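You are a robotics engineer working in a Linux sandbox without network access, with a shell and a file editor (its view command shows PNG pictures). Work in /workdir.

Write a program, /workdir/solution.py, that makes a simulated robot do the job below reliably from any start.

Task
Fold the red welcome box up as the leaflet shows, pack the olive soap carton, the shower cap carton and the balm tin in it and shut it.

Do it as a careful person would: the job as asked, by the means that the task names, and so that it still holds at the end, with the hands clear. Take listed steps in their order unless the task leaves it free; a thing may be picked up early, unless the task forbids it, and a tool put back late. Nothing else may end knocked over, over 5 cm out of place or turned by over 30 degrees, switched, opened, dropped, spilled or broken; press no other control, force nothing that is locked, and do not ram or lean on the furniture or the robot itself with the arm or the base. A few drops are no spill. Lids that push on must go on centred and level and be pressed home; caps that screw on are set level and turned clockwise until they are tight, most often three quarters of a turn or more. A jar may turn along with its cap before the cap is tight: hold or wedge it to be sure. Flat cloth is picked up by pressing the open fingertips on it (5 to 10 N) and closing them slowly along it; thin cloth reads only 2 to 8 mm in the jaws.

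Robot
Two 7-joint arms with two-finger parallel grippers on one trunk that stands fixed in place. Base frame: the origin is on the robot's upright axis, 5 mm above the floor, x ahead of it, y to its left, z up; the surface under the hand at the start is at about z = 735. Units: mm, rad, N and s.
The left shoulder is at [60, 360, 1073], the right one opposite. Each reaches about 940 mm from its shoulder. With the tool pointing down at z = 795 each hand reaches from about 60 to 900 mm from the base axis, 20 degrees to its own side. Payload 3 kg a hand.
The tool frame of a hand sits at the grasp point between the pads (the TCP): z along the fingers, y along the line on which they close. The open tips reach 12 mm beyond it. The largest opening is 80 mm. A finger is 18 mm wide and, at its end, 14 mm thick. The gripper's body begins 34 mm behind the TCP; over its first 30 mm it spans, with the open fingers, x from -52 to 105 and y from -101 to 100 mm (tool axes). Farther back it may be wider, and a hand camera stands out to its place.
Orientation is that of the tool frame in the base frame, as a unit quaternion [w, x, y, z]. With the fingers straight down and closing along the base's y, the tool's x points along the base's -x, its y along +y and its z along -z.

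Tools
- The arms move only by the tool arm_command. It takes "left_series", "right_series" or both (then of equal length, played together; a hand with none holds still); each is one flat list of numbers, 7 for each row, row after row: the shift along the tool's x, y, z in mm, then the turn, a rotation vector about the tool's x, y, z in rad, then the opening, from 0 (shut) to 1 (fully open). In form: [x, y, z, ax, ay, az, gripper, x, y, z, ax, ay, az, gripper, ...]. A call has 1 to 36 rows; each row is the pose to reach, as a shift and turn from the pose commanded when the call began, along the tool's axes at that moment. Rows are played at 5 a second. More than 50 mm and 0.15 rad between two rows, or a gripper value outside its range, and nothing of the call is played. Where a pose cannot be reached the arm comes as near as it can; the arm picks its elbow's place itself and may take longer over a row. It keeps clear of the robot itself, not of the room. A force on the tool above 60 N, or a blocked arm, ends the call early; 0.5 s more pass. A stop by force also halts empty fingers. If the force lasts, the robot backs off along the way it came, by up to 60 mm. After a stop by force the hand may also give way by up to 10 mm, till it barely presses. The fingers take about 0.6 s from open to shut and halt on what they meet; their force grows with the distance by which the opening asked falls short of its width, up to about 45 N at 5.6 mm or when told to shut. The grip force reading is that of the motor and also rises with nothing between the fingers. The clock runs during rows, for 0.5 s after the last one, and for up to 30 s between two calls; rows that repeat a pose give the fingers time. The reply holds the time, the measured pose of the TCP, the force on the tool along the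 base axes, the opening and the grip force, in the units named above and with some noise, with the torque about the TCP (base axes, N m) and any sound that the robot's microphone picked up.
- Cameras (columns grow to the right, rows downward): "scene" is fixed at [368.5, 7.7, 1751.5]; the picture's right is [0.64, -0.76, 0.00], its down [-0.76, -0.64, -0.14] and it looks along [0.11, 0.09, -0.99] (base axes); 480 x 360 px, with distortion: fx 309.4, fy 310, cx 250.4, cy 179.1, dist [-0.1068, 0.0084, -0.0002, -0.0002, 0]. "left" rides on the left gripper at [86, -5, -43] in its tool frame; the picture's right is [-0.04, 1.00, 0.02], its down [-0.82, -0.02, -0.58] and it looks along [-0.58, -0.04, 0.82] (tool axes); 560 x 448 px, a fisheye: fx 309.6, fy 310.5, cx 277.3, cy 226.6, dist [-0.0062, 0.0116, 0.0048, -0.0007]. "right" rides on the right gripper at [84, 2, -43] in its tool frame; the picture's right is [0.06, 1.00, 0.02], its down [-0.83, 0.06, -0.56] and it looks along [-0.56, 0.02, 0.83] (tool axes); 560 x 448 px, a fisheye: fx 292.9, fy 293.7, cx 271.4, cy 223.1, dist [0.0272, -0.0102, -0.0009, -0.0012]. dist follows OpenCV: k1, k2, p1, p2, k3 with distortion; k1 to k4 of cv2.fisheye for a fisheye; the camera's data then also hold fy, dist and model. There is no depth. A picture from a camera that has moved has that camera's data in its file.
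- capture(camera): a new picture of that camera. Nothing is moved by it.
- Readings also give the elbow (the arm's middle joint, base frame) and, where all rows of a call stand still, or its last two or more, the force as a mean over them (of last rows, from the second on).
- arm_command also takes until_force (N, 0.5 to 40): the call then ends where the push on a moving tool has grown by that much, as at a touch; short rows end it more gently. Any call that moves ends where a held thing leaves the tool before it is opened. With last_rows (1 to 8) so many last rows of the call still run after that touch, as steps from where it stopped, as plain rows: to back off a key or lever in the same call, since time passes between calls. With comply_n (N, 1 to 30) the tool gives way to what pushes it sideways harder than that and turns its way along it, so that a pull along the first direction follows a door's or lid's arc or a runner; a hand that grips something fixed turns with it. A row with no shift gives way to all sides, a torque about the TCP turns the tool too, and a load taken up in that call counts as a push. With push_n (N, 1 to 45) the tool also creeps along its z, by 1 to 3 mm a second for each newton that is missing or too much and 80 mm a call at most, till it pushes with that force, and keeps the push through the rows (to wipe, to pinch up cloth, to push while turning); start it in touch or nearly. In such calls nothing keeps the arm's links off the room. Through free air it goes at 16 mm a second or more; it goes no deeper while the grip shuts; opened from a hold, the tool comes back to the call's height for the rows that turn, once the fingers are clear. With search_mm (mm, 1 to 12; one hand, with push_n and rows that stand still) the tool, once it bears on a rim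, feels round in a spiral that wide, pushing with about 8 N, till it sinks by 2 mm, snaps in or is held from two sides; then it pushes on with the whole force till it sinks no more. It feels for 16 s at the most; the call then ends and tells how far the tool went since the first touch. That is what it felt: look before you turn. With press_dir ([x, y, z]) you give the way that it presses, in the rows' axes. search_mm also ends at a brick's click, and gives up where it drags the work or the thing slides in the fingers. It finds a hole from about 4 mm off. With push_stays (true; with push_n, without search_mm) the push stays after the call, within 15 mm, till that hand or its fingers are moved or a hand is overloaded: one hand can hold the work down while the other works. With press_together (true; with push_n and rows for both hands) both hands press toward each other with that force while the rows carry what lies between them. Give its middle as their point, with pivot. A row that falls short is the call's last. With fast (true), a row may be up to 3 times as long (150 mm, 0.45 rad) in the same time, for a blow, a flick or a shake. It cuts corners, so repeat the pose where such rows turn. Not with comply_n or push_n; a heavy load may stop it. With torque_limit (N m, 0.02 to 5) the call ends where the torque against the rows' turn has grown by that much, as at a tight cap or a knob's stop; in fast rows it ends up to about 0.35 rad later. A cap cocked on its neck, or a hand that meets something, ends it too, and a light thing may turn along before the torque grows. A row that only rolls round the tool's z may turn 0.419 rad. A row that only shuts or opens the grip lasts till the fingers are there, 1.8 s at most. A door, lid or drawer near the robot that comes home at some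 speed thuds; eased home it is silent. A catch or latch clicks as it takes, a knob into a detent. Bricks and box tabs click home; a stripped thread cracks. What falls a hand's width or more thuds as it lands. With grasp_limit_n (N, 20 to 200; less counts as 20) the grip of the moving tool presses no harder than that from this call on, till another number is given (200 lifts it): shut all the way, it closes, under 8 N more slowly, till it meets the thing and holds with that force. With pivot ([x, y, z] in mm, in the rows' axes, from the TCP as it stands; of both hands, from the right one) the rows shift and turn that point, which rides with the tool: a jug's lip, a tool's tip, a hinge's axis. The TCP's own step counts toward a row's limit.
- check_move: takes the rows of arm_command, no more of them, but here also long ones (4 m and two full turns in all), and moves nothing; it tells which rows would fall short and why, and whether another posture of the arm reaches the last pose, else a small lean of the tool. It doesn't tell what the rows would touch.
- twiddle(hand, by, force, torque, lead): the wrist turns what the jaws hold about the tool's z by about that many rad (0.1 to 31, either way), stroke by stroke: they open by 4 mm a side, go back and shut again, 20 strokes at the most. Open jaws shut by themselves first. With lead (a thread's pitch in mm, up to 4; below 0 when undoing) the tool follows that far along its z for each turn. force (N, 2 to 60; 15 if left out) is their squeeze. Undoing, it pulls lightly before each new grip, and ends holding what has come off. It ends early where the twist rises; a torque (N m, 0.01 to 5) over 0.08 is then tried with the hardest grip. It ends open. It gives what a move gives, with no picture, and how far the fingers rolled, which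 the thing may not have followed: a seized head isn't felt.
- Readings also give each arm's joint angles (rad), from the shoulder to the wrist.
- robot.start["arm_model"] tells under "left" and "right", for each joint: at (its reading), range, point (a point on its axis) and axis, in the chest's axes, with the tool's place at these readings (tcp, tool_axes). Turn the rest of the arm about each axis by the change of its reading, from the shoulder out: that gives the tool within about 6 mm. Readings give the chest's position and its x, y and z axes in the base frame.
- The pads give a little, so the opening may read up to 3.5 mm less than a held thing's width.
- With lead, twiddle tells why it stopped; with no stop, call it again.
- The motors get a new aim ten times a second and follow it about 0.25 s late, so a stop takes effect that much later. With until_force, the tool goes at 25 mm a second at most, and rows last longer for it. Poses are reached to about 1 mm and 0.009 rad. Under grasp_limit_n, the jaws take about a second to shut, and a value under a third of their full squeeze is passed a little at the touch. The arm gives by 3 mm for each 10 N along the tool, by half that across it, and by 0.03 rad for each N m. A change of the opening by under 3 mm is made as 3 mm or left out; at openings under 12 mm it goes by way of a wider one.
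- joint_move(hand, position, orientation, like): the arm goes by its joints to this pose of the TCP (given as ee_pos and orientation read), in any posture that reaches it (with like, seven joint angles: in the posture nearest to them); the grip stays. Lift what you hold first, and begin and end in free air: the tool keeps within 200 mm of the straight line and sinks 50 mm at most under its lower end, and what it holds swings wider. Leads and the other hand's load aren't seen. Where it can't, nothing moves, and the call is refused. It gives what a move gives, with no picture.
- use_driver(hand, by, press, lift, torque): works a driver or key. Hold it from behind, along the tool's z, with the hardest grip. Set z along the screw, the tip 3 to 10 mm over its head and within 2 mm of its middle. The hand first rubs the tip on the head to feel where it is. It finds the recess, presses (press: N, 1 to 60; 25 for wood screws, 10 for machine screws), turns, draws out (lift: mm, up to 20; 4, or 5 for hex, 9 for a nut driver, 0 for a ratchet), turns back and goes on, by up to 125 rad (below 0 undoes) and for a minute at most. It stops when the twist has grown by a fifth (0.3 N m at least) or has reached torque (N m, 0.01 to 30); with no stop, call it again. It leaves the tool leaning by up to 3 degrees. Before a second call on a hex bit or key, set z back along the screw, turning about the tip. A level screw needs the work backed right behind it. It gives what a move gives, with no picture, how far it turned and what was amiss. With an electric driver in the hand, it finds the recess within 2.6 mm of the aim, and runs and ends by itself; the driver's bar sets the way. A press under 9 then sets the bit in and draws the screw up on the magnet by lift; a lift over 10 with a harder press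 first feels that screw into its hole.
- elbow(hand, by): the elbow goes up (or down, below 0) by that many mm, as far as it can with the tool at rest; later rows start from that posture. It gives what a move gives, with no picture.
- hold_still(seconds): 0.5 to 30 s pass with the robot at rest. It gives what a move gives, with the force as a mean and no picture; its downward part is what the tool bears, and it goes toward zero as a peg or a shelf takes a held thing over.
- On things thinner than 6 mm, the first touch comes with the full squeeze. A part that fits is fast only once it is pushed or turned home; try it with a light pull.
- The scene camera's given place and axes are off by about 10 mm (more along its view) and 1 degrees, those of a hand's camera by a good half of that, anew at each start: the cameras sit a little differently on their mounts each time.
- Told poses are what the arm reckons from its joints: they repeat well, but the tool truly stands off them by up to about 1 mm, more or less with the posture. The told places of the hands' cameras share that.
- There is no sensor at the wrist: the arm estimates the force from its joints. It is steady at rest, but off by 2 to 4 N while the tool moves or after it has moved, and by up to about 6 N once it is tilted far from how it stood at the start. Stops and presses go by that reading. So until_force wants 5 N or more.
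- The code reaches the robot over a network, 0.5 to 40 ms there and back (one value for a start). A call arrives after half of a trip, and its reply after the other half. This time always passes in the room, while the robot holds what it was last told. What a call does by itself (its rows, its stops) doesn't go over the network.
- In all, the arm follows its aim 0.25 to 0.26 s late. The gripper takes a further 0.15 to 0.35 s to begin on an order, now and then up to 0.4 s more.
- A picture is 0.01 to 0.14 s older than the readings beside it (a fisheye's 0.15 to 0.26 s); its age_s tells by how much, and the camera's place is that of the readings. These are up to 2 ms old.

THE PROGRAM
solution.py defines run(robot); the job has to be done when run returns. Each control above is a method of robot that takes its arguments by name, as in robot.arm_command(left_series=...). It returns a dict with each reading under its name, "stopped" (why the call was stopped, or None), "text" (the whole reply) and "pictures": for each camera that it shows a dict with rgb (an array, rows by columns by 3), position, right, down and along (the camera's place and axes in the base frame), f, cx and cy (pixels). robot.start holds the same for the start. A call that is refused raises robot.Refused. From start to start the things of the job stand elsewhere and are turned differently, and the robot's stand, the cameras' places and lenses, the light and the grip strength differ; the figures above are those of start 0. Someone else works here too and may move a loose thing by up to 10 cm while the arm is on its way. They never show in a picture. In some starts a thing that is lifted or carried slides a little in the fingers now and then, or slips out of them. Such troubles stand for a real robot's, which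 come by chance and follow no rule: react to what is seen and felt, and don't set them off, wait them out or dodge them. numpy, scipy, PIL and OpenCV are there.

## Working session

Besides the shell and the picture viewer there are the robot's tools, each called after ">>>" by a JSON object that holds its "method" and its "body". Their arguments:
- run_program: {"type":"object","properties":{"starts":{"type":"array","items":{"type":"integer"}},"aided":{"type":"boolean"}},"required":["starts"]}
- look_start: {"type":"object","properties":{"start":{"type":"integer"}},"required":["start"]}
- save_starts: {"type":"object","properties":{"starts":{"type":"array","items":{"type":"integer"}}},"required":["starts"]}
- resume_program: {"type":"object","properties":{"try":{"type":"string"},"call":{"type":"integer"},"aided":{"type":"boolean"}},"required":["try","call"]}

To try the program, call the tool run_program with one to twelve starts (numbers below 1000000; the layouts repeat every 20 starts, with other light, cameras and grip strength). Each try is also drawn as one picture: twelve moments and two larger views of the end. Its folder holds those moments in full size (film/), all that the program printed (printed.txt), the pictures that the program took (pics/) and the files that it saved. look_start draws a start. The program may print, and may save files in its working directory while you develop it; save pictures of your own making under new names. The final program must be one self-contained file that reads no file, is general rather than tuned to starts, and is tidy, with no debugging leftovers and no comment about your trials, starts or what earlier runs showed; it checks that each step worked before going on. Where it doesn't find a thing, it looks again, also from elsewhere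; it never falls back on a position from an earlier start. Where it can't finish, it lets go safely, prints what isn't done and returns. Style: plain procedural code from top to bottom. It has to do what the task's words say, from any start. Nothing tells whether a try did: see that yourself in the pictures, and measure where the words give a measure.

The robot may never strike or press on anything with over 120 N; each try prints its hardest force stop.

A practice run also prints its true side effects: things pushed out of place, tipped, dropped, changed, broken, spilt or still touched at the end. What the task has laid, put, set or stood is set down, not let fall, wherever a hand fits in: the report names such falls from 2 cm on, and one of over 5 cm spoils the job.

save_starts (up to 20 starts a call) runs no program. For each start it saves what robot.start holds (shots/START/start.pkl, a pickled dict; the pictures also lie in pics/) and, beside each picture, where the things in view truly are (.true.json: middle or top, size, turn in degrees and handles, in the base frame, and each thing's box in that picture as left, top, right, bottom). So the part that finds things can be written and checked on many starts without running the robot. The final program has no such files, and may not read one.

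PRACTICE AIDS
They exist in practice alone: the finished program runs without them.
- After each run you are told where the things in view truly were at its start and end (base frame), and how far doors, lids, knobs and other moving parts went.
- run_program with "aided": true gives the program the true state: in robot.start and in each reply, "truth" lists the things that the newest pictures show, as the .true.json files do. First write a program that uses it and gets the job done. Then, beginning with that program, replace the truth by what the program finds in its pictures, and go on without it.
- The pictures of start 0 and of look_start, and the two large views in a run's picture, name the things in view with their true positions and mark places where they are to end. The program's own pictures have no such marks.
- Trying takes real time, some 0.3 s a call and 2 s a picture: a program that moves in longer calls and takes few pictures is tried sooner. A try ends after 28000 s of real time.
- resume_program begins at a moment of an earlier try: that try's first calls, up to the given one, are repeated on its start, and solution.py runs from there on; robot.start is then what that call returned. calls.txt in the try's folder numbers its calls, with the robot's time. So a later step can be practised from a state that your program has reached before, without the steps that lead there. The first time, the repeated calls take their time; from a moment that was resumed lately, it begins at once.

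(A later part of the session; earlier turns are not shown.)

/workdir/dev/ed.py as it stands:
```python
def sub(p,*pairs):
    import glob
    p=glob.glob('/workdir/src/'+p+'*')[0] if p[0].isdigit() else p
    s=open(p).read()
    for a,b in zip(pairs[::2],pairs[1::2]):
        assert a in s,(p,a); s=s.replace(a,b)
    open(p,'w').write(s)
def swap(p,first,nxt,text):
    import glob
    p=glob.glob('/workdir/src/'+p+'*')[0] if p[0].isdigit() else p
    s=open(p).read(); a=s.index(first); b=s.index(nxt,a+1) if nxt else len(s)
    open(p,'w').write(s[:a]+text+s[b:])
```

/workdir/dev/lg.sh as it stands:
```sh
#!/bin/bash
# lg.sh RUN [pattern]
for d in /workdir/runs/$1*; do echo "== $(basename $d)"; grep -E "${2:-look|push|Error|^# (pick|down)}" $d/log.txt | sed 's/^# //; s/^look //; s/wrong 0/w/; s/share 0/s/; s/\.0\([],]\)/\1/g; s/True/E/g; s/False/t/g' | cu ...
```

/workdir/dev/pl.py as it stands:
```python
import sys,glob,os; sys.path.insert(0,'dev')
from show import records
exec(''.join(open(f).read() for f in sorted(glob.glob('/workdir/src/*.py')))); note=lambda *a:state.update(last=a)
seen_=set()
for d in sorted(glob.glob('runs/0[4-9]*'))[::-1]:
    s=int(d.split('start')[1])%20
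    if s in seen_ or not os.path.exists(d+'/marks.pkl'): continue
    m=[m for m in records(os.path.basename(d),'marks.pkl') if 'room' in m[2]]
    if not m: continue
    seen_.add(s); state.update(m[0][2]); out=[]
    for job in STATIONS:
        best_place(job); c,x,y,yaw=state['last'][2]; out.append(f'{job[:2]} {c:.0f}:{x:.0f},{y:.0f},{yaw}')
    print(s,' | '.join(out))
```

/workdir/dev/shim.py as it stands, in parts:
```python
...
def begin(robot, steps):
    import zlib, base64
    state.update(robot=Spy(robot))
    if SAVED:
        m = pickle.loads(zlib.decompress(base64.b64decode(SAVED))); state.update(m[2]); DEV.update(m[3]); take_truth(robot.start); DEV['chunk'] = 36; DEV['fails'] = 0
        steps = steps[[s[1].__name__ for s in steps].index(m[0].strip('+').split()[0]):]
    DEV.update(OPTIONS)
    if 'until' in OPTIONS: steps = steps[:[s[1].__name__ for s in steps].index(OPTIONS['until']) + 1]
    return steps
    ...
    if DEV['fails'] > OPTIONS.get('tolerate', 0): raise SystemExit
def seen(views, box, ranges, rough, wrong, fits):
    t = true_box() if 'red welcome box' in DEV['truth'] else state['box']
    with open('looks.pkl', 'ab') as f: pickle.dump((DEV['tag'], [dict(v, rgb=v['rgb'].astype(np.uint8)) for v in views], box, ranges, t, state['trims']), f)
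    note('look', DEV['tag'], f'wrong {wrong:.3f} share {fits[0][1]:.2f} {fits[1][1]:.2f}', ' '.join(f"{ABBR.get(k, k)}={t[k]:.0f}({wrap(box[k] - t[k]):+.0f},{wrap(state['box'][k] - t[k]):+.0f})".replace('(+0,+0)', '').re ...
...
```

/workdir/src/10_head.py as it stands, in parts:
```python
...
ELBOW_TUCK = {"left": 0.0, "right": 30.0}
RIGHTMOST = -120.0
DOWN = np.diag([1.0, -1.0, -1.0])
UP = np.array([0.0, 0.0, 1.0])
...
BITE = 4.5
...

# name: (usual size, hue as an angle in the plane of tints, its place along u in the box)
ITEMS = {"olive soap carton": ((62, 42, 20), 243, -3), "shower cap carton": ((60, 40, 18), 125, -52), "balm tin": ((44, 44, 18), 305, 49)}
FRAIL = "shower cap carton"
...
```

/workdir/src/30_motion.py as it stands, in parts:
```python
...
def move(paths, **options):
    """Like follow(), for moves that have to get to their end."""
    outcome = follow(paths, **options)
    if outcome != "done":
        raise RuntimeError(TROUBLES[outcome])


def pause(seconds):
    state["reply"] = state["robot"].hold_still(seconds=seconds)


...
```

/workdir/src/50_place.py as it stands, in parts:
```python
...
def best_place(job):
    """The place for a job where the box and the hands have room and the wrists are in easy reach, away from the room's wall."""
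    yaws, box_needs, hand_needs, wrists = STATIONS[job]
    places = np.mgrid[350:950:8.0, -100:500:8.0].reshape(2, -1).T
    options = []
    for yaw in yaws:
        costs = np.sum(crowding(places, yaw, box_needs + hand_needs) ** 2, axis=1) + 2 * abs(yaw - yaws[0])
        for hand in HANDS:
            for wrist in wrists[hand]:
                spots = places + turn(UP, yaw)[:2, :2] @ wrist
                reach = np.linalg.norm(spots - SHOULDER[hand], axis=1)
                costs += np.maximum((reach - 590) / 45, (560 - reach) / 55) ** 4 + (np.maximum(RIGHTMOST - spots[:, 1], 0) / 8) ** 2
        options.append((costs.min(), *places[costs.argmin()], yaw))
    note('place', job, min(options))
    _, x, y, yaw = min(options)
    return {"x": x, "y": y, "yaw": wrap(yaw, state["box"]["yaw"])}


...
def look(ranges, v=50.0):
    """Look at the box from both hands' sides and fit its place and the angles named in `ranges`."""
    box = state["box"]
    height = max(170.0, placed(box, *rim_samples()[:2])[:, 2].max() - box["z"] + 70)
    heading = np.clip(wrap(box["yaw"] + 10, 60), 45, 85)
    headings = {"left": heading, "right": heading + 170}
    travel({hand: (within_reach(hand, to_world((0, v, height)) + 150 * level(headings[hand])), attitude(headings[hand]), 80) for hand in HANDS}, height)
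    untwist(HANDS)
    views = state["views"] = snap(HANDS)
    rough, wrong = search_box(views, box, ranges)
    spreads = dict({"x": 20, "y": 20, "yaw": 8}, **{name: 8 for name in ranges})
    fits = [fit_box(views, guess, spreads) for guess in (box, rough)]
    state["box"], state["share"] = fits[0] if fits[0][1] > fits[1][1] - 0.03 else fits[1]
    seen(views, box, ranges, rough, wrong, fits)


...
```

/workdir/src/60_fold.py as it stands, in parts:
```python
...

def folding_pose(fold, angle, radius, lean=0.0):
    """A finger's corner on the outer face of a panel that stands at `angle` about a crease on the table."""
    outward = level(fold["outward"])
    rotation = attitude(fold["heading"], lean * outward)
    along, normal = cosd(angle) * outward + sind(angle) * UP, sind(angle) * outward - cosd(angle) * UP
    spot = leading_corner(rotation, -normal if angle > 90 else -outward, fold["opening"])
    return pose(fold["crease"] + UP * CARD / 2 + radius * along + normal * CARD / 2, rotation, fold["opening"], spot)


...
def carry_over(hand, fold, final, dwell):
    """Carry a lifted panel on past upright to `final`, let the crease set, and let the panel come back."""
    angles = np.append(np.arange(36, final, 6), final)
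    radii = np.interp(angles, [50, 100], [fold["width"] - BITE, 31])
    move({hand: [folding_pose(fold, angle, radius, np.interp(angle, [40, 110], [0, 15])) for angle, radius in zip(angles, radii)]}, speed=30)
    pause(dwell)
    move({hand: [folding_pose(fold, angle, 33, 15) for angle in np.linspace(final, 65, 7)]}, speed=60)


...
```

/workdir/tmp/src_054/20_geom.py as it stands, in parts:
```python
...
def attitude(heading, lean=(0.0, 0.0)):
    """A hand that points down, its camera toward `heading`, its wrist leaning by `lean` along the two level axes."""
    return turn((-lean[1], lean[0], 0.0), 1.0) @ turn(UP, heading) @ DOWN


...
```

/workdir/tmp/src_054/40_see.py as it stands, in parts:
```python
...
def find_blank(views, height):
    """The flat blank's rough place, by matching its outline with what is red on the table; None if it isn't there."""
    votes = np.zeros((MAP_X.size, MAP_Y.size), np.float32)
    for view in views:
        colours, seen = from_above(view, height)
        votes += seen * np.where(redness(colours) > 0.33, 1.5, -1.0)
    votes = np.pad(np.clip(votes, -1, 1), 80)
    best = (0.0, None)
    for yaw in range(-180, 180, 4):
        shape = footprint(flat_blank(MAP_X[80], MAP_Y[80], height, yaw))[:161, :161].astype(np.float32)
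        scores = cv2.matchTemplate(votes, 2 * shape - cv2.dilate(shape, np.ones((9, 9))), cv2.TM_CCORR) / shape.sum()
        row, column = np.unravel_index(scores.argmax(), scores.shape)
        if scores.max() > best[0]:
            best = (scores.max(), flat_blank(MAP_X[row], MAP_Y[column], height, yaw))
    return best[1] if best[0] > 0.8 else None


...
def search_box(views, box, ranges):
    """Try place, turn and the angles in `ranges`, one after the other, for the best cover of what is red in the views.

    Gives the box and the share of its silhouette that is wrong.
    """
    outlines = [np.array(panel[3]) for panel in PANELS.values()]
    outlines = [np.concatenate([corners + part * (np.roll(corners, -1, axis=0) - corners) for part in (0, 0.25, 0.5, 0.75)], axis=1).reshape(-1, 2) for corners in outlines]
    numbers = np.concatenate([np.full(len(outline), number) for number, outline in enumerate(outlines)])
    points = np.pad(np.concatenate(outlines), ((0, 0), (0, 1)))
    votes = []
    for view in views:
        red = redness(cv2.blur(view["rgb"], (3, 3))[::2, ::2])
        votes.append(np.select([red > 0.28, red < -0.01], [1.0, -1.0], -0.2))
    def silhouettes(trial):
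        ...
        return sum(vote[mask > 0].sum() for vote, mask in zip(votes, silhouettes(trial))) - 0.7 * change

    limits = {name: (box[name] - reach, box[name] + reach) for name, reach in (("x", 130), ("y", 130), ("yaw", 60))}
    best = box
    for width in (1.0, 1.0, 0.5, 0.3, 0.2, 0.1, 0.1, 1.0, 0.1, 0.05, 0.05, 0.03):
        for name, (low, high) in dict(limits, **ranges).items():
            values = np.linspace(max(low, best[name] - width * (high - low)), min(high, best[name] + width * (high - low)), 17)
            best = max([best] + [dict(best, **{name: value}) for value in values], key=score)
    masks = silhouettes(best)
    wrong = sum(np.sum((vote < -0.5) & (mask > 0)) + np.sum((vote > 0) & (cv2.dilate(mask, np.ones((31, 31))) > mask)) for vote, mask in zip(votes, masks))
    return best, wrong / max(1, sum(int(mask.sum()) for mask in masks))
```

```bash
cd /workdir && python3 - <<'E'
import sys; sys.path.insert(0,'dev')
from ed import *
sub('10','RIGHTMOST = -120.0\n','','''
# name: (usual size''','''# job: how far to the right a wrist may get before its elbow comes near the room's wall
RIGHTMOST = {"walls": -80.0, "front": -120.0, "back": -120.0, "wings": -60.0, "lid": -120.0}

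# name: (usual size''')
sub('50','RIGHTMOST - spots','RIGHTMOST[job] - spots')
sub('60','''    angles = np.append(np.arange(36, final, 6), final)
    radii = np.interp(angles, [50, 100], [fold["width"] - BITE, 31])
    move({hand: [folding_pose(fold, angle, radius, np.interp(angle, [40, 110], [0, 15])) for angle, radius in zip(angles, radii)]}, speed=30)
    pause(dwell)
    move({hand: [folding_pose(fold, angle, 33, 15) for angle in np.linspace(final, 65, 7)]}, speed=60)
''','''    angles = np.append(np.arange(36, final, 6), final)
    move({hand: [folding_pose(fold, angle, np.interp(angle, [50, 100], [fold["width"] - BITE, 31])) for angle in angles]}, speed=30)
    pause(dwell)
    move({hand: [folding_pose(fold, angle, 33) for angle in np.linspace(final, 65, 7)]}, speed=60)
''','def folding_pose(fold, angle, radius, lean=0.0):','def folding_pose(fold, angle, radius):',
'rotation = attitude(fold["heading"], lean * outward)','rotation = attitude(fold["heading"], np.interp(angle, [40, 110], [0, 15]) * outward)')
sub('50','rough, wrong = search_box(views, box, ranges)','rough = search_box(views, box, ranges)','seen(views, box, ranges, rough, wrong, fits)','seen(views, box, ranges, rough, 0, fits)')
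sub('40','''for the best cover of what is red in the views.

    Gives the box and the share of its silhouette that is wrong.
    """''','''for the best cover of what is red in the views."""''','''    masks = silhouettes(best)
    wrong = sum(np.sum((vote < -0.5) & (mask > 0)) + np.sum((vote > 0) & (cv2.dilate(mask, np.ones((31, 31))) > mask)) for vote, mask in zip(votes, masks))
    return best, wrong / max(1, sum(int(mask.sum()) for mask in masks))
''','''    return best
''')
E
grep -n "RIGHTMOST" -B3 -A3 src/10_head.py; python3 dev/pl.py | cut -c1-22 | tr '\n' ' '; sed -i "s/state.update(m\[2\]); DEV/state.update(m[2]); state.setdefault('missed', []); DEV/" dev/shim.py; python3 dev/build.py "tolerate=8"
```

```text
100-            {"left": [(-28, 400), (-28, 50), (0, 350)], "right": [(55, 0), (0, -180)]}),
101-}
102-# job: how far to the right a wrist may get before its elbow comes near the room's wall
103:RIGHTMOST = {"walls": -80.0, "front": -120.0, "back": -120.0, "wings": -60.0, "lid": -120.0}
104-
105-# name: (usual size, hue as an angle in the plane of tints, its place along u in the box)
106-ITEMS = {"olive soap carton": ((62, 42, 20), 243, -3), "shower cap carton": ((60, 40, 18), 125, -52), "balm tin": ((44, 44, 18), 305, 49)}
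5 wa 19:510,108,65 | f 16 wa 29:542,204,65 |  9 wa 47:478,220,55 | f 7 wa 11:534,148,65 | f 6 wa 10:542,124,65 | f 4 wa 38:486,84,55 | fr 3 wa 119:430,292,55 |  1 wa 90:446,276,55 | f 18 wa 10:542,132,65 |  15 wa 40:582,100,65 |  0 wa 72:470,284,55 | f 19 wa 31:502,108,55 |  17 wa 10:542,132,65 |  14 wa 20:534,196,65 |  13 wa 15:518,124,65 |  11 wa 10:542,124,65 |  10 wa 43:494,244,55 |  8 wa 150:622,140,65 |  2 wa 23:526,204,65 | f 12 wa 21:510,140,65 |  
```

>>> {"method": "run_program", "body": {"starts": [83,84,105,89,68,70]}}

```text
start 83: the program ran to its end; ended at 847 s after 404 calls; force stops 1, the hardest at 68 N; side effects: none; picture: runs/070_start83/film.png
truly, at the start (base frame, mm): red welcome box middle [461.0, 357.0, 734.0], turned 8.0 degrees; olive soap carton middle [429.0, -38.0, 748.0], turned 5.0 degrees; red welcome box inside top [461.0, 359.0, 736.0], turned 8.0 degrees; shower cap carton middle [400.0, -103.0, 746.0], turned 88.0 degrees; balm tin middle [392.0, -197.0, 746.0], turned -33.0 degrees; fire extinguisher middle [663.0, -349.0, 899.0], turned -178.0 degrees; toiletries tray middle [412.0, -105.0, 739.0], turned 163.0 degrees; red welcome box front wall middle [474.0, 266.0, 734.0], turned to -0.0 degrees (shut 90.0, open 0.0); box leaflet middle [743.0, 155.0, 866.0], turned -97.0 degrees; red welcome box wall top middle [478.0, 237.0, 734.0], turned to -0.0 degrees (shut 90.0, open 0.0); red welcome box right side middle [572.0, 372.0, 734.0], turned to -0.0 degrees (shut 90.0, open 0.0); red welcome box right front ear middle [585.0, 281.0, 734.0], turned to -0.0 degrees (shut 90.0, open 0.0); red welcome box inner wall middle [481.0, 209.0, 734.0], turned to -0.0 degrees (shut 90.0, open 0.0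); red welcome box back wall middle [449.0, 449.0, 734.0], turned to -0.0 degrees (shut 90.0, open 0.0); red welcome box left side middle [350.0, 342.0, 734.0], turned to -0.0 degrees (shut 90.0, open 0.0); red welcome box left front ear middle [363.0, 250.0, 734.0], turned to -0.0 degrees (shut 90.0, open 0.0)
truly, at the end (base frame, mm): shower cap carton middle [427.0, 117.0, 745.0], turned 81.0 degrees; red welcome box right back ear middle [547.0, 159.0, 760.0], turned to 89.5 degrees (shut 90.0, open 0.0); red welcome box wall top middle [469.0, 44.0, 785.0], turned to 89.2 degrees (shut 90.0, open 0.0); red welcome box back wall middle [490.0, 173.0, 760.0], turned to 87.5 degrees (shut 90.0, open 0.0); red welcome box left lid wing middle [398.0, 124.0, 766.0], turned to 89.2 degrees (shut 90.0, open 0.0); red welcome box left side middle [393.0, 121.0, 760.0], turned to 89.3 degrees (shut 90.0, open 0.0); box leaflet middle [743.0, 155.0, 866.0], turned -97.0 degrees; red welcome box right lid wing middle [560.0, 97.0, 766.0], turned to 90.2 degrees (shut 90.0, open 0.0); red welcome box lid flap middle [470.0, 52.0, 764.0], turned to 87.2 degrees (shut 90.0, open 0.0); red welcome box front wall middle [468.0, 40.0, 760.0], turned to 89.4 degrees (shut 90.0, open 0.0); red welcome box lid middle [480.0, 113.0, 785.0], turned to 92.5 degrees (shut 90.0, open 0.0); red welcome box inner wall middle [469.0, 47.0, 760.0], turned to 90.0 degrees (shut 90.0, open 0.0); red welcome box right side middle [564.0, 92.0, 760.0], turned to 89.9 degrees (shut 90.0, open 0.0); toiletries tray middle [412.0, -105.0, 739.0], turned 163.0 degrees
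truly, parts that move: red welcome box front wall turns from 90 (shut) to 0 (open) degrees: -0 at the start, -16.3 to 91.4 on the way, 89.4 at the end; red welcome box wall top turns from 90 (shut) to 0 (open) degrees: -0 at the start, -0 to 97.2 on the way, 89.2 at the end; red welcome box right side turns from 90 (shut) to 0 (open) degrees: -0 at the start, -0 to 141.6 on the way, 89.9 at the end; red welcome box right front ear turns from 90 (shut) to 0 (open) degrees: -0 at the start, -14.5 to 154.5 on the way, 89.6 at the end; red welcome box inner wall turns from 90 (shut) to 0 (open) degrees: -0 at the start, -0 to 108.6 on the way, 90 at the end; red welcome box back wall turns from 90 (shut) to 0 (open) degrees: -0 at the start, -0.8 to 90.5 on the way, 87.5 at the end; red welcome box left side turns from 90 (shut) to 0 (open) degrees: -0 at the start, -0 to 140.2 on the way, 89.3 at the end; red welcome box left front ear turns from 90 (shut) to 0 (open) degrees: -0 at the start, -11.7 to 152.9 on the way, 89.6 at the end
Trouble when trying to fold in the ears: a hand met something on its way
Not yet done: fold in the ears

start 84: the program ran to its end; ended at 795 s after 375 calls; force stops 0; side effects: none; picture: runs/070_start84/film.png
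truly, at the start (base frame, mm): red welcome box middle [523.0, 251.0, 751.0], turned 24.0 degrees; olive soap carton middle [650.0, -154.0, 763.0], turned -111.0 degrees; red welcome box inside top [523.0, 253.0, 753.0], turned 24.0 degrees; shower cap carton middle [571.0, -209.0, 762.0], turned -126.0 degrees; balm tin middle [474.0, -228.0, 763.0], turned -5.0 degrees; toiletries tray middle [572.0, -197.0, 755.0], turned 109.0 degrees; red welcome box front wall middle [560.0, 167.0, 751.0], turned to -0.0 degrees (shut 90.0, open 0.0); red welcome box back wall middle [486.0, 336.0, 751.0], turned to -0.0 degrees (shut 90.0, open 0.0); fire extinguisher middle [677.0, -421.0, 917.0], turned 177.0 degrees; red welcome box left side middle [421.0, 206.0, 751.0], turned to -0.0 degrees (shut 90.0, open 0.0); red welcome box right side middle [626.0, 296.0, 751.0], turned to -0.0 degrees (shut 90.0, open 0.0); red welcome box wall top middle [572.0, 140.0, 751.0], turned to -0.0 degrees (shut 90.0, open 0.0); red welcome box left front ear middle [458.0, 121.0, 751.0], turned to -0.0 degrees (shut 90.0, open 0.0); red welcome box right front ear middle [663.0, 211.0, 751.0], turned to -0.0 degrees (shut 90.0, open 0.0); red welcome box left back ear middle [384.0, 290.0, 751.0], turned to 0.0 degrees (shut 90.0, open 0.0); red welcome box right back ear middle [589.0, 380.0, 751.0], turned to 0.0 degrees (shut 90.0, open 0.0)
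truly, at the end (base frame, mm): red welcome box middle [534.0, 49.0, 751.0], turned 3.0 degrees; red welcome box right back ear middle [589.0, 115.0, 777.0], turned to 89.5 degrees (shut 90.0, open 0.0); red welcome box left lid wing middle [452.0, 49.0, 783.0], turned to 89.6 degrees (shut 90.0, open 0.0); red welcome box left side middle [447.0, 45.0, 777.0], turned to 89.3 degrees (shut 90.0, open 0.0); box leaflet middle [795.0, 193.0, 882.0], turned -86.0 degrees; red welcome box right lid wing middle [616.0, 57.0, 783.0], turned to 89.8 degrees (shut 90.0, open 0.0); red welcome box wall top middle [537.0, -14.0, 802.0], turned to 88.9 degrees (shut 90.0, open 0.0); red welcome box right side middle [620.0, 53.0, 777.0], turned to 90.0 degrees (shut 90.0, open 0.0); red welcome box back wall middle [530.0, 117.0, 777.0], turned to 87.5 degrees (shut 90.0, open 0.0); red welcome box lid middle [533.0, 56.0, 802.0], turned to 92.7 degrees (shut 90.0, open 0.0); red welcome box lid flap middle [536.0, -6.0, 780.0], turned to 86.9 degrees (shut 90.0, open 0.0); red welcome box front wall middle [537.0, -18.0, 777.0], turned to 89.4 degrees (shut 90.0, open 0.0); red welcome box inner wall middle [537.0, -10.0, 777.0], turned to 90.3 degrees (shut 90.0, open 0.0); toiletries tray middle [572.0, -197.0, 755.0], turned 109.0 degrees; yellow t-shirt middle [726.0, 566.0, 777.0], its own corners (two of the hem, then the upper outer ends) [[664.0, 588.0, 751.0], [688.0, 499.0, 751.0], [717.0, 470.0, 751.0], [686.0, 651.0, 751.0]], the middle of its top edge [825.0, 541.0, 751.0], 20% lying open
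truly, parts that move: red welcome box front wall turns from 90 (shut) to 0 (open) degrees: -0 at the start, -0 to 91.4 on the way, 89.4 at the end; red welcome box back wall turns from 90 (shut) to 0 (open) degrees: -0 at the start, -0.6 to 90.5 on the way, 87.5 at the end; red welcome box left side turns from 90 (shut) to 0 (open) degrees: -0 at the start, -0 to 141 on the way, 89.3 at the end; red welcome box right side turns from 90 (shut) to 0 (open) degrees: -0 at the start, -0 to 139.4 on the way, 90 at the end; red welcome box wall top turns from 90 (shut) to 0 (open) degrees: -0 at the start, -0.3 to 97.7 on the way, 88.9 at the end; red welcome box left front ear turns from 90 (shut) to 0 (open) degrees: -0 at the start, -13.4 to 151.7 on the way, 89.6 at the end; red welcome box right front ear turns from 90 (shut) to 0 (open) degrees: -0 at the start, -10.1 to 153.5 on the way, 89.6 at the end; red welcome box left back ear turns from 90 (shut) to 0 (open) degrees: 0 at the start, -13.3 to 152.4 on the way, 89.6 at the end

start 105: the program ran to its end; ended at 874 s after 399 calls; force stops 0; side effects: none; picture: runs/070_start105/film.png
truly, at the start (base frame, mm): red welcome box middle [571.0, 240.0, 732.0], turned -6.0 degrees; olive soap carton middle [733.0, -164.0, 744.0], turned -75.0 degrees; red welcome box inside top [571.0, 241.0, 734.0], turned -6.0 degrees; shower cap carton middle [643.0, -167.0, 744.0], turned 122.0 degrees; balm tin middle [574.0, -179.0, 744.0], turned -84.0 degrees; red welcome box right side middle [682.0, 227.0, 732.0], turned to -0.0 degrees (shut 90.0, open 0.0); red welcome box back wall middle [581.0, 331.0, 732.0], turned to -0.0 degrees (shut 90.0, open 0.0); red welcome box front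 wall middle [561.0, 148.0, 732.0], turned to -0.0 degrees (shut 90.0, open 0.0); red welcome box right back ear middle [693.0, 318.0, 732.0], turned to 0.0 degrees (shut 90.0, open 0.0); red welcome box right front ear middle [672.0, 135.0, 732.0], turned to -0.0 degrees (shut 90.0, open 0.0); red welcome box wall top middle [557.0, 119.0, 732.0], turned to -0.0 degrees (shut 90.0, open 0.0); red welcome box left side middle [460.0, 252.0, 732.0], turned to -0.0 degrees (shut 90.0, open 0.0); red welcome box inner wall middle [554.0, 91.0, 732.0], turned to -0.0 degrees (shut 90.0, open 0.0); red welcome box left back ear middle [470.0, 343.0, 732.0], turned to 0.0 degrees (shut 90.0, open 0.0); box leaflet middle [838.0, 166.0, 863.0], turned -93.0 degrees; red welcome box left front ear middle [449.0, 160.0, 732.0], turned to -0.0 degrees (shut 90.0, open 0.0)
truly, at the end (base frame, mm): red welcome box right back ear middle [599.0, 111.0, 758.0], turned to 89.5 degrees (shut 90.0, open 0.0); red welcome box left side middle [456.0, 44.0, 758.0], turned to 89.8 degrees (shut 90.0, open 0.0); red welcome box left lid wing middle [461.0, 49.0, 761.0], turned to 90.5 degrees (shut 90.0, open 0.0); red welcome box wall top middle [544.0, -17.0, 783.0], turned to 89.6 degrees (shut 90.0, open 0.0); red welcome box right lid wing middle [624.0, 53.0, 761.0], turned to 90.4 degrees (shut 90.0, open 0.0); red welcome box right side middle [629.0, 48.0, 758.0], turned to 89.9 degrees (shut 90.0, open 0.0); red welcome box back wall middle [541.0, 114.0, 758.0], turned to 87.7 degrees (shut 90.0, open 0.0); red welcome box lid middle [543.0, 53.0, 780.0], turned to 95.3 degrees (shut 90.0, open 0.0); red welcome box front wall middle [544.0, -21.0, 758.0], turned to 89.4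 degrees (shut 90.0, open 0.0); red welcome box inner wall middle [544.0, -14.0, 758.0], turned to 89.6 degrees (shut 90.0, open 0.0); red welcome box lid flap middle [544.0, -9.0, 756.0], turned to 84.3 degrees (shut 90.0, open 0.0); box leaflet middle [838.0, 166.0, 863.0], turned -93.0 degrees; toiletries tray middle [652.0, -172.0, 737.0], turned 85.0 degrees
truly, parts that move: red welcome box right side turns from 90 (shut) to 0 (open) degrees: -0 at the start, -0 to 141.2 on the way, 89.9 at the end; red welcome box back wall turns from 90 (shut) to 0 (open) degrees: -0 at the start, -0.9 to 90.6 on the way, 87.7 at the end; red welcome box front wall turns from 90 (shut) to 0 (open) degrees: -0 at the start, -0 to 91.4 on the way, 89.4 at the end; red welcome box right back ear turns from 90 (shut) to 0 (open) degrees: 0 at the start, -13.7 to 152.8 on the way, 89.5 at the end; red welcome box right front ear turns from 90 (shut) to 0 (open) degrees: -0 at the start, -13.7 to 152.9 on the way, 89.6 at the end; red welcome box wall top turns from 90 (shut) to 0 (open) degrees: -0 at the start, -0 to 97.9 on the way, 89.6 at the end; red welcome box left side turns from 90 (shut) to 0 (open) degrees: -0 at the start, -0 to 140.8 on the way, 89.8 at the end; red welcome box inner wall turns from 90 (shut) to 0 (open) degrees: -0 at the start, -0 to 108.9 on the way, 89.6 at the end

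start 89: the program ran to its end; ended at 849 s after 403 calls; force stops 0; side effects: none; picture: runs/070_start89/film.png
truly, at the start (base frame, mm): red welcome box middle [487.0, 215.0, 744.0], turned 175.0 degrees; olive soap carton middle [485.0, -209.0, 757.0], turned -108.0 degrees; red welcome box inside top [487.0, 213.0, 746.0], turned 175.0 degrees; shower cap carton middle [418.0, -177.0, 756.0], turned -166.0 degrees; balm tin middle [563.0, -210.0, 756.0], turned 167.0 degrees; toiletries tray middle [497.0, -204.0, 749.0], turned -100.0 degrees; fire extinguisher middle [625.0, -500.0, 907.0], turned 171.0 degrees; red welcome box left side middle [599.0, 205.0, 744.0], turned to -0.0 degrees (shut 90.0, open 0.0); red welcome box left front ear middle [606.0, 298.0, 744.0], turned to -0.0 degrees (shut 90.0, open 0.0); box leaflet middle [794.0, 129.0, 875.0], turned -96.0 degrees; red welcome box front wall middle [495.0, 307.0, 744.0], turned to -0.0 degrees (shut 90.0, open 0.0); red welcome box left back ear middle [591.0, 114.0, 744.0], turned to 0.0 degrees (shut 90.0, open 0.0); red welcome box wall top middle [497.0, 335.0, 744.0], turned to -0.0 degrees (shut 90.0, open 0.0); red welcome box lid flap middle [466.0, -46.0, 744.0], turned to 0.0 degrees (shut 90.0, open 0.0); red welcome box inner wall middle [500.0, 364.0, 744.0], turned to -0.0 degrees (shut 90.0, open 0.0); red welcome box back wall middle [480.0, 123.0, 744.0], turned to -0.0 degrees (shut 90.0, open 0.0)
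truly, at the end (base frame, mm): red welcome box wall top middle [514.0, -16.0, 795.0], turned to 88.7 degrees (shut 90.0, open 0.0); red welcome box back wall middle [536.0, 113.0, 770.0], turned to 87.7 degrees (shut 90.0, open 0.0); box leaflet middle [794.0, 129.0, 875.0], turned -96.0 degrees; red welcome box left side middle [439.0, 61.0, 770.0], turned to 89.8 degrees (shut 90.0, open 0.0); red welcome box left lid wing middle [445.0, 65.0, 773.0], turned to 90.5 degrees (shut 90.0, open 0.0); red welcome box front wall middle [513.0, -20.0, 770.0], turned to 89.4 degrees (shut 90.0, open 0.0); red welcome box right lid wing middle [606.0, 37.0, 773.0], turned to 89.7 degrees (shut 90.0, open 0.0); red welcome box inner wall middle [514.0, -13.0, 770.0], turned to 90.5 degrees (shut 90.0, open 0.0); red welcome box lid middle [526.0, 53.0, 792.0], turned to 95.4 degrees (shut 90.0, open 0.0); red welcome box right side middle [610.0, 31.0, 770.0], turned to 90.6 degrees (shut 90.0, open 0.0); toiletries tray middle [497.0, -204.0, 749.0], turned -100.0 degrees; yellow t-shirt middle [780.0, 479.0, 771.0], its own corners (two of the hem, then the upper outer ends) [[720.0, 507.0, 744.0], [735.0, 416.0, 744.0], [761.0, 385.0, 744.0], [749.0, 567.0, 744.0]], the middle of its top edge [875.0, 443.0, 745.0], 20% lying open
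truly, parts that move: red welcome box left side turns from 90 (shut) to 0 (open) degrees: -0 at the start, -0 to 140 on the way, 89.8 at the end; red welcome box left front ear turns from 90 (shut) to 0 (open) degrees: -0 at the start, -11.2 to 154.3 on the way, 89.6 at the end; red welcome box front wall turns from 90 (shut) to 0 (open) degrees: -0 at the start, -0 to 91.4 on the way, 89.4 at the end; red welcome box left back ear turns from 90 (shut) to 0 (open) degrees: 0 at the start, -11.2 to 153.3 on the way, 89.4 at the end; red welcome box wall top turns from 90 (shut) to 0 (open) degrees: -0 at the start, -0.3 to 97.5 on the way, 88.7 at the end; red welcome box lid flap turns from 90 (shut) to 0 (open) degrees: 0 at the start, -0.1 to 115.4 on the way, 84.3 at the end; red welcome box inner wall turns from 90 (shut) to 0 (open) degrees: -0 at the start, -0 to 109.1 on the way, 90.5 at the end; red welcome box back wall turns from 90 (shut) to 0 (open) degrees: -0 at the start, -0.6 to 90.6 on the way, 87.7 at the end
Not yet done: shut the lid
Not yet done: shut the lid
Not yet done: shut the lid
Left undone: shut the lid

start 68: the program ran to its end; ended at 844 s after 395 calls; force stops 0; side effects: none; picture: runs/070_start68/film.png
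truly, at the start (base frame, mm): red welcome box middle [686.0, 209.0, 741.0], turned 158.0 degrees; olive soap carton middle [622.0, -186.0, 754.0], turned -103.0 degrees; red welcome box inside top [685.0, 207.0, 742.0], turned 158.0 degrees; shower cap carton middle [533.0, -172.0, 752.0], turned 102.0 degrees; balm tin middle [707.0, -176.0, 752.0], turned -24.0 degrees; toiletries tray middle [617.0, -174.0, 745.0], turned -102.0 degrees; red welcome box right back ear middle [547.0, 167.0, 741.0], turned to 0.0 degrees (shut 90.0, open 0.0); red welcome box right side middle [582.0, 252.0, 741.0], turned to -0.0 degrees (shut 90.0, open 0.0); red welcome box right lid wing middle [523.0, 79.0, 741.0], turned to 0.0 degrees (shut 90.0, open 0.0); red welcome box lid flap middle [586.0, -33.0, 741.0], turned to 0.0 degrees (shut 90.0, open 0.0); red welcome box back wall middle [651.0, 124.0, 741.0], turned to -0.0 degrees (shut 90.0, open 0.0); red welcome box right front ear middle [618.0, 337.0, 741.0], turned to -0.0 degrees (shut 90.0, open 0.0); red welcome box lid middle [617.0, 43.0, 741.0], turned to -0.0 degrees (shut 90.0, open 0.0); red welcome box left lid wing middle [709.0, 2.0, 741.0], turned to 0.0 degrees (shut 90.0, open 0.0); red welcome box front wall middle [721.0, 294.0, 741.0], turned to -0.0 degrees (shut 90.0, open 0.0); fire extinguisher middle [764.0, -517.0, 906.0], turned 167.0 degrees
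truly, at the end (base frame, mm): red welcome box middle [584.0, 32.0, 741.0], turned 2.0 degrees; red welcome box right back ear middle [640.0, 98.0, 766.0], turned to 89.5 degrees (shut 90.0, open 0.0); red welcome box left lid wing middle [502.0, 33.0, 773.0], turned to 89.3 degrees (shut 90.0, open 0.0); red welcome box left side middle [498.0, 28.0, 766.0], turned to 89.4 degrees (shut 90.0, open 0.0); red welcome box right lid wing middle [666.0, 40.0, 773.0], turned to 90.0 degrees (shut 90.0, open 0.0); red welcome box wall top middle [587.0, -32.0, 792.0], turned to 89.4 degrees (shut 90.0, open 0.0); red welcome box right side middle [671.0, 36.0, 766.0], turned to 89.9 degrees (shut 90.0, open 0.0); red welcome box back wall middle [582.0, 100.0, 766.0], turned to 87.5 degrees (shut 90.0, open 0.0); red welcome box lid middle [584.0, 39.0, 792.0], turned to 92.5 degrees (shut 90.0, open 0.0); red welcome box lid flap middle [587.0, -23.0, 771.0], turned to 87.1 degrees (shut 90.0, open 0.0); red welcome box front wall middle [587.0, -35.0, 766.0], turned to 89.4 degrees (shut 90.0, open 0.0); red welcome box inner wall middle [587.0, -28.0, 767.0], turned to 89.9 degrees (shut 90.0, open 0.0); toiletries tray middle [617.0, -174.0, 745.0], turned -102.0 degrees; box leaflet middle [1015.0, -71.0, 872.0], turned -88.0 degrees
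truly, parts that move: red welcome box right back ear turns from 90 (shut) to 0 (open) degrees: 0 at the start, -10.8 to 154.6 on the way, 89.5 at the end; red welcome box right side turns from 90 (shut) to 0 (open) degrees: -0 at the start, -0 to 139.8 on the way, 89.9 at the end; red welcome box right lid wing turns from 90 (shut) to 0 (open) degrees: 0 at the start, 0 to 153.8 on the way, 90 at the end; red welcome box lid flap turns from 90 (shut) to 0 (open) degrees: 0 at the start, 0 to 115.7 on the way, 87.1 at the end; red welcome box back wall turns from 90 (shut) to 0 (open) degrees: -0 at the start, -0.4 to 90.5 on the way, 87.5 at the end; red welcome box right front ear turns from 90 (shut) to 0 (open) degrees: -0 at the start, -10.8 to 152.6 on the way, 89.6 at the end; red welcome box lid turns from 90 (shut) to 0 (open) degrees: -0 at the start, -1.3 to 92.9 on the way, 92.5 at the end; red welcome box left lid wing turns from 90 (shut) to 0 (open) degrees: 0 at the start, 0 to 152.8 on the way, 89.3 at the end

start 70: the program ran to its end; ended at 891 s after 407 calls; force stops 0; side effects: none; picture: runs/070_start70/film.png
truly, at the start (base frame, mm): red welcome box middle [517.0, 195.0, 732.0], turned -177.0 degrees; olive soap carton middle [429.0, -197.0, 744.0], turned -143.0 degrees; red welcome box inside top [517.0, 193.0, 733.0], turned -177.0 degrees; shower cap carton middle [500.0, -209.0, 743.0], turned -141.0 degrees; balm tin middle [368.0, -137.0, 743.0], turned -124.0 degrees; toiletries tray middle [444.0, -184.0, 736.0], turned 72.0 degrees; red welcome box left front ear middle [625.0, 293.0, 732.0], turned to -0.0 degrees (shut 90.0, open 0.0); red welcome box lid flap middle [529.0, -66.0, 732.0],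 turned to 0.0 degrees (shut 90.0, open 0.0); red welcome box left side middle [629.0, 200.0, 732.0], turned to -0.0 degrees (shut 90.0, open 0.0); red welcome box front wall middle [513.0, 287.0, 732.0], turned to -0.0 degrees (shut 90.0, open 0.0); red welcome box wall top middle [512.0, 316.0, 732.0], turned to -0.0 degrees (shut 90.0, open 0.0); red welcome box inner wall middle [510.0, 345.0, 732.0], turned to -0.0 degrees (shut 90.0, open 0.0); fire extinguisher middle [619.0, -464.0, 895.0], turned 173.0 degrees; red welcome box left back ear middle [633.0, 109.0, 732.0], turned to 0.0 degrees (shut 90.0, open 0.0); red welcome box lid middle [525.0, 16.0, 732.0], turned to -0.0 degrees (shut 90.0, open 0.0); red welcome box right lid wing middle [425.0, 8.0, 732.0], turned to 0.0 degrees (shut 90.0, open 0.0)
truly, at the end (base frame, mm): red welcome box wall top middle [518.0, -17.0, 783.0], turned to 89.0 degrees (shut 90.0, open 0.0); red welcome box left side middle [443.0, 60.0, 757.0], turned to 89.8 degrees (shut 90.0, open 0.0); red welcome box back wall middle [540.0, 113.0, 757.0], turned to 87.7 degrees (shut 90.0, open 0.0); red welcome box left lid wing middle [448.0, 65.0, 760.0], turned to 89.6 degrees (shut 90.0, open 0.0); red welcome box front wall middle [517.0, -20.0, 757.0], turned to 89.4 degrees (shut 90.0, open 0.0); red welcome box inner wall middle [518.0, -13.0, 758.0], turned to 90.3 degrees (shut 90.0, open 0.0); red welcome box right lid wing middle [610.0, 37.0, 760.0], turned to 90.2 degrees (shut 90.0, open 0.0); red welcome box lid flap middle [519.0, -8.0, 755.0], turned to 84.2 degrees (shut 90.0, open 0.0); red welcome box lid middle [529.0, 53.0, 779.0], turned to 95.4 degrees (shut 90.0, open 0.0); red welcome box right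 side middle [614.0, 31.0, 757.0], turned to 90.2 degrees (shut 90.0, open 0.0); toiletries tray middle [446.0, -191.0, 736.0], turned 73.0 degrees; box leaflet middle [788.0, -20.0, 863.0], turned -92.0 degrees; yellow t-shirt middle [740.0, 520.0, 758.0], its own corners (two of the hem, then the upper outer ends) [[680.0, 546.0, 732.0], [698.0, 456.0, 732.0], [724.0, 425.0, 731.0], [706.0, 607.0, 731.0]], the middle of its top edge [836.0, 487.0, 732.0], 20% lying open
truly, parts that move: red welcome box left front ear turns from 90 (shut) to 0 (open) degrees: -0 at the start, -10.7 to 153.4 on the way, 89.6 at the end; red welcome box lid flap turns from 90 (shut) to 0 (open) degrees: 0 at the start, -0.4 to 114.7 on the way, 84.2 at the end; red welcome box left side turns from 90 (shut) to 0 (open) degrees: -0 at the start, -0 to 139.7 on the way, 89.8 at the end; red welcome box front wall turns from 90 (shut) to 0 (open) degrees: -0 at the start, -0 to 91.4 on the way, 89.4 at the end; red welcome box wall top turns from 90 (shut) to 0 (open) degrees: -0 at the start, -0.3 to 98.1 on the way, 89 at the end; red welcome box inner wall turns from 90 (shut) to 0 (open) degrees: -0 at the start, -0.1 to 109.4 on the way, 90.3 at the end; red welcome box left back ear turns from 90 (shut) to 0 (open) degrees: 0 at the start, -10.6 to 153.7 on the way, 89.5 at the end; red welcome box lid turns from 90 (shut) to 0 (open) degrees: -0 at the start, -0.3 to 95.4 on the way, 95.4 at the end
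```

```bash
cd /workdir && for s in 84 105 89 70; do echo $s; python3 dev/show.py 070_start$s shut | cut -c1-170 | tail -14 | head -11; done; dev/lg.sh 070_start89 'look shut'; dev/lg.sh 070 'look shut'
```

```text
84
360 t757 L(-28.1,38.6,57.4)F(-1,2,1) R(15.2,-60.7,56.8)F(1,-3,6)
361 t759 R(13.7,-149.6,94.7)F(1,0,1)
362 t761 L(-28.0,36.2,50.3)F(-1,2,2)
363 t767
364 t770 L(-27.6,186.6,199.3)F(-3,0,-2)
365 t772 R(-0.1,-53.3,83.6)F(0,-1,1)w59.8
366 t773 R(-0.3,-53.6,64.0)F(1,0,1)
367 t777 R(0.6,-53.3,52.9)F(0,-1,4) STOP 
368 t785
369 t787 R(-0.1,-53.8,123.3)F(0,-1,0)
370 t790 L(106.6,106.2,171.0)F(-2,0,-2)w80.0 R(-123.9,-84.5,168.7)F(0,0,1)w79.8
105
384 t836 R(14.1,-53.6,85.2)F(-2,-2,1)
385 t839 L(-28.2,39.6,55.5)F(0,3,3) R(14.4,-61.1,56.4)F(-2,-1,3)
386 t841 R(12.9,-149.5,94.2)F(-2,3,2)
387 t843 L(-28.6,36.6,48.0)F(-1,2,4)
388 t849
389 t852 L(-28.7,185.9,197.7)F(0,-1,0)
390 t854 R(-0.1,-53.0,84.2)F(-1,1,0)w60.5
391 t855 R(0.1,-53.6,64.0)F(-1,2,0)
392 t859 R(0.1,-53.5,48.4)F(-1,2,1)
393 t867
394 t869 R(0.2,-53.9,118.4)F(0,2,-1)
89
386 t833 L(86.1,122.3,169.6)F(0,1,0)w79.9 R(-106.5,-105.8,170.2)F(-1,0,2)w79.9
387 t835
388 t837
389 t838
== shut+
392 t840 L(85.7,123.4,169.9)F(0,1,-1) R(-105.9,-106.6,170.0)F(-1,0,2)
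393 t841
394 t842
395 t844
== shut++
398 t846 L(85.9,122.4,169.8)F(-1,1,-1) R(-105.9,-106.0,170.5)F(-1,0,1)
70
392 t851 R(14.4,-53.4,84.3)F(-1,-3,2)
393 t855 L(-26.7,38.6,56.1)F(0,5,0) R(14.8,-61.6,55.7)F(-2,-4,5)
394 t857 R(13.5,-150.2,94.0)F(-1,4,0)
395 t859 L(-26.7,35.8,48.2)F(1,2,0)
396 t865
397 t868 L(-27.2,184.9,197.8)F(0,-1,-3)
398 t870 R(-0.2,-53.6,83.0)F(0,0,1)w60.3
399 t871 R(0.9,-54.3,63.2)F(-1,1,0)
400 t875 R(1.0,-53.0,52.2)F(-2,1,11)
401 t883
402 t885 R(0.2,-53.7,117.8)F(0,1,0)
== 070_start89
shut w.000 s.83 0.90 x=525(+1,0) y=46(+5,0) yaw=-10 BW=87(+1,0) LID=93(-2,0) FL=69(+21,0)
shut+ w.000 s.84 0.85 x=525(0,0) y=46 yaw=-10(0,0) BW=88(0,0) LID=92(+1,0) FL=69
shut++ w.000 s.83 0.82 x=525(0,0) y=46 yaw=-10 BW=87 LID=93(-1,0) FL=69
== 070_start105
shut w.000 s.89 0.88 x=543(0,0) y=46(+5,0) yaw=1(-1,0) BW=87(+1,0) LID=91 FL=90
== 070_start68
shut w.000 s.76 0.75 x=585(-1,0) y=31(+2,0) yaw=2(-2,0) BW=84(+4,0) LID=95(-4,0) FL=90
== 070_start70
shut w.000 s.87 0.89 x=527(0,0) y=45(+6,0) yaw=-370 BW=88 LID=90(+1,0) FL=90
== 070_start83
shut w.000 s.92 0.92 x=478(-1,0) y=107 yaw=-9(-1,0) BW=87(+1,0) LID=90(+1,0) FL=90
== 070_start84
shut w.000 s.97 0.97 x=533(+1,0) y=49(+3,0) yaw=3(-3,0) BW=87(+1,0) LID=92(-1,0) FL=90
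== 070_start89
shut w.000 s.83 0.90 x=525(+1,0) y=46(+5,0) yaw=-10 BW=87(+1,0) LID=93(-2,0) FL=69(+21,0)
shut+ w.000 s.84 0.85 x=525(0,0) y=46 yaw=-10(0,0) BW=88(0,0) LID=92(+1,0) FL=69
shut++ w.000 s.83 0.82 x=525(0,0) y=46 yaw=-10 BW=87 LID=93(-1,0) FL=69
```

```bash
cd /workdir && python3 dev/show.py 070_start83 fold_ears | cut -c1-260 | tail -32;  dev/lg.sh 070_start83 'look'
```

```text
96 t206 R(-99.5,9.1,32.6)F(0,0,-1)w29.8
97 t210 R(-114.0,27.3,195.3)F(0,1,-2)
98 t211 L(59.8,-88.7,42.7)F(4,-7,-1)w29.1
99 t214 L(73.0,-96.5,196.4)F(0,1,0)w29.9
100 t218 L(147.4,47.0,169.1)F(-1,0,-1)w80.1 R(-150.1,20.3,169.9)F(1,0,0)w80.1
101 t219
102 t220
== fold_ears+
105 t223 L(170.0,-49.8,100.0)F(1,1,2)w0.0
106 t226 R(-103.4,11.2,80.2)F(0,2,0)w44.0
107 t228 R(-103.0,11.4,60.2)F(0,1,-3)
108 t230 R(-92.9,-0.4,27.8)F(1,1,0)
109 t232 R(-93.1,-0.7,27.5)F(2,1,1)w2.7
110 t233 L(120.8,-97.5,36.8)F(0,1,0)
111 t235 L(120.5,-98.1,18.2)F(1,1,1)
112 t239 L(65.0,-38.3,29.6)F(-1,0,-1)
113 t242
114 t244 L(46.4,-74.9,27.9)F(-1,-1,-1)
115 t245 L(46.5,-75.7,82.9)F(0,1,-2)
116 t247 L(120.6,98.4,37.1)F(-1,0,1)
117 t248 L(121.5,98.1,18.1)F(0,1,0)
118 t252 L(64.9,38.9,30.5)F(0,1,1)
119 t256
120 t257 L(47.3,76.2,27.9)F(0,1,2)
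121 t259 L(47.1,76.4,83.1)F(-1,1,1)
122 t261 L(190.0,-0.0,100.9)F(0,1,0)
123 t262 R(-84.3,-0.5,29.1)F(0,1,0)
124 t264 R(-84.2,-0.8,29.0)F(0,1,0)w35.9
125 t265 R(-81.9,23.3,95.4)F(1,2,-3)
126 t269 L(148.4,46.2,169.9)F(-1,1,1)w79.6 R(-149.8,19.9,169.6)F(0,1,0)w79.7
127 t270
128 t271
== 070_start83
lay_out w.000 s.92 0.92 x=460 y=357 yaw=8(0,0)
lay_out w.000 s.91 0.91 x=425(+5,0) y=296(-4,0) yaw=53(+2,0)
fold_sides w.000 s.88 0.88 x=425(-1,0) y=297(-1,0) yaw=53 S+=86(-1,0) S-=86(-1,0)
fold_ears w.000 s.58 0.56 x=408(+17,0) y=293(+4,0) yaw=53 FE+=11(-11,0) FE-=87(-2,0) BE+=3(-3,0) BE-=88(-3,0) S+=86(-2,0) S-=82(-9,0)
fold_ears+ w.000 s.57 0.58 x=412(-3,0) y=294(0,0) yaw=52 FE+=89(-4,0) FE-=87(0,0) BE+=85(0,0) BE-=87(+1,0) S+=78(-4,0) S-=82(+2,0)
fold_front w.000 s.89 0.89 x=406(0,0) y=262(-10,0) yaw=-10 FW=88(+2,0)
fold_back w.000 s.87 0.88 x=436(+2,0) y=149(-1,0) yaw=-10(0,0) BW=41(+11,0)
fold_flap w.000 s.73 0.73 x=544(-2,0) y=220 yaw=40(0,0) BW=39(+1,0) tipped=39(+1,0) FL=66(+4,0)
fold_wings w.000 s.71 0.71 x=543 y=220(0,0) yaw=40(0,0) BW=40(0,0) tipped=39 FL=66(0,0) W+=96(-4,0) W-=94(-2,0)
set_tray_down w.000 s.93 0.92 x=478 y=107(+1,0) yaw=-10(0,0) BW=38(+2,0) tipped=0 FL=70(0,0)
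pack oliv w.000 s.89 0.89 x=477 y=107 yaw=-10 BW=38(0,0)
pack show w.000 s.89 0.90 x=477(0,0) y=107(0,0) yaw=-10(0,0) BW=38(0,0)
pack balm w.000 s.90 0.90 x=478(0,0) y=107(0,0) yaw=-10 BW=38
shut w.000 s.92 0.92 x=478(-1,0) y=107 yaw=-9(-1,0) BW=87(+1,0) LID=90(+1,0) FL=90
```

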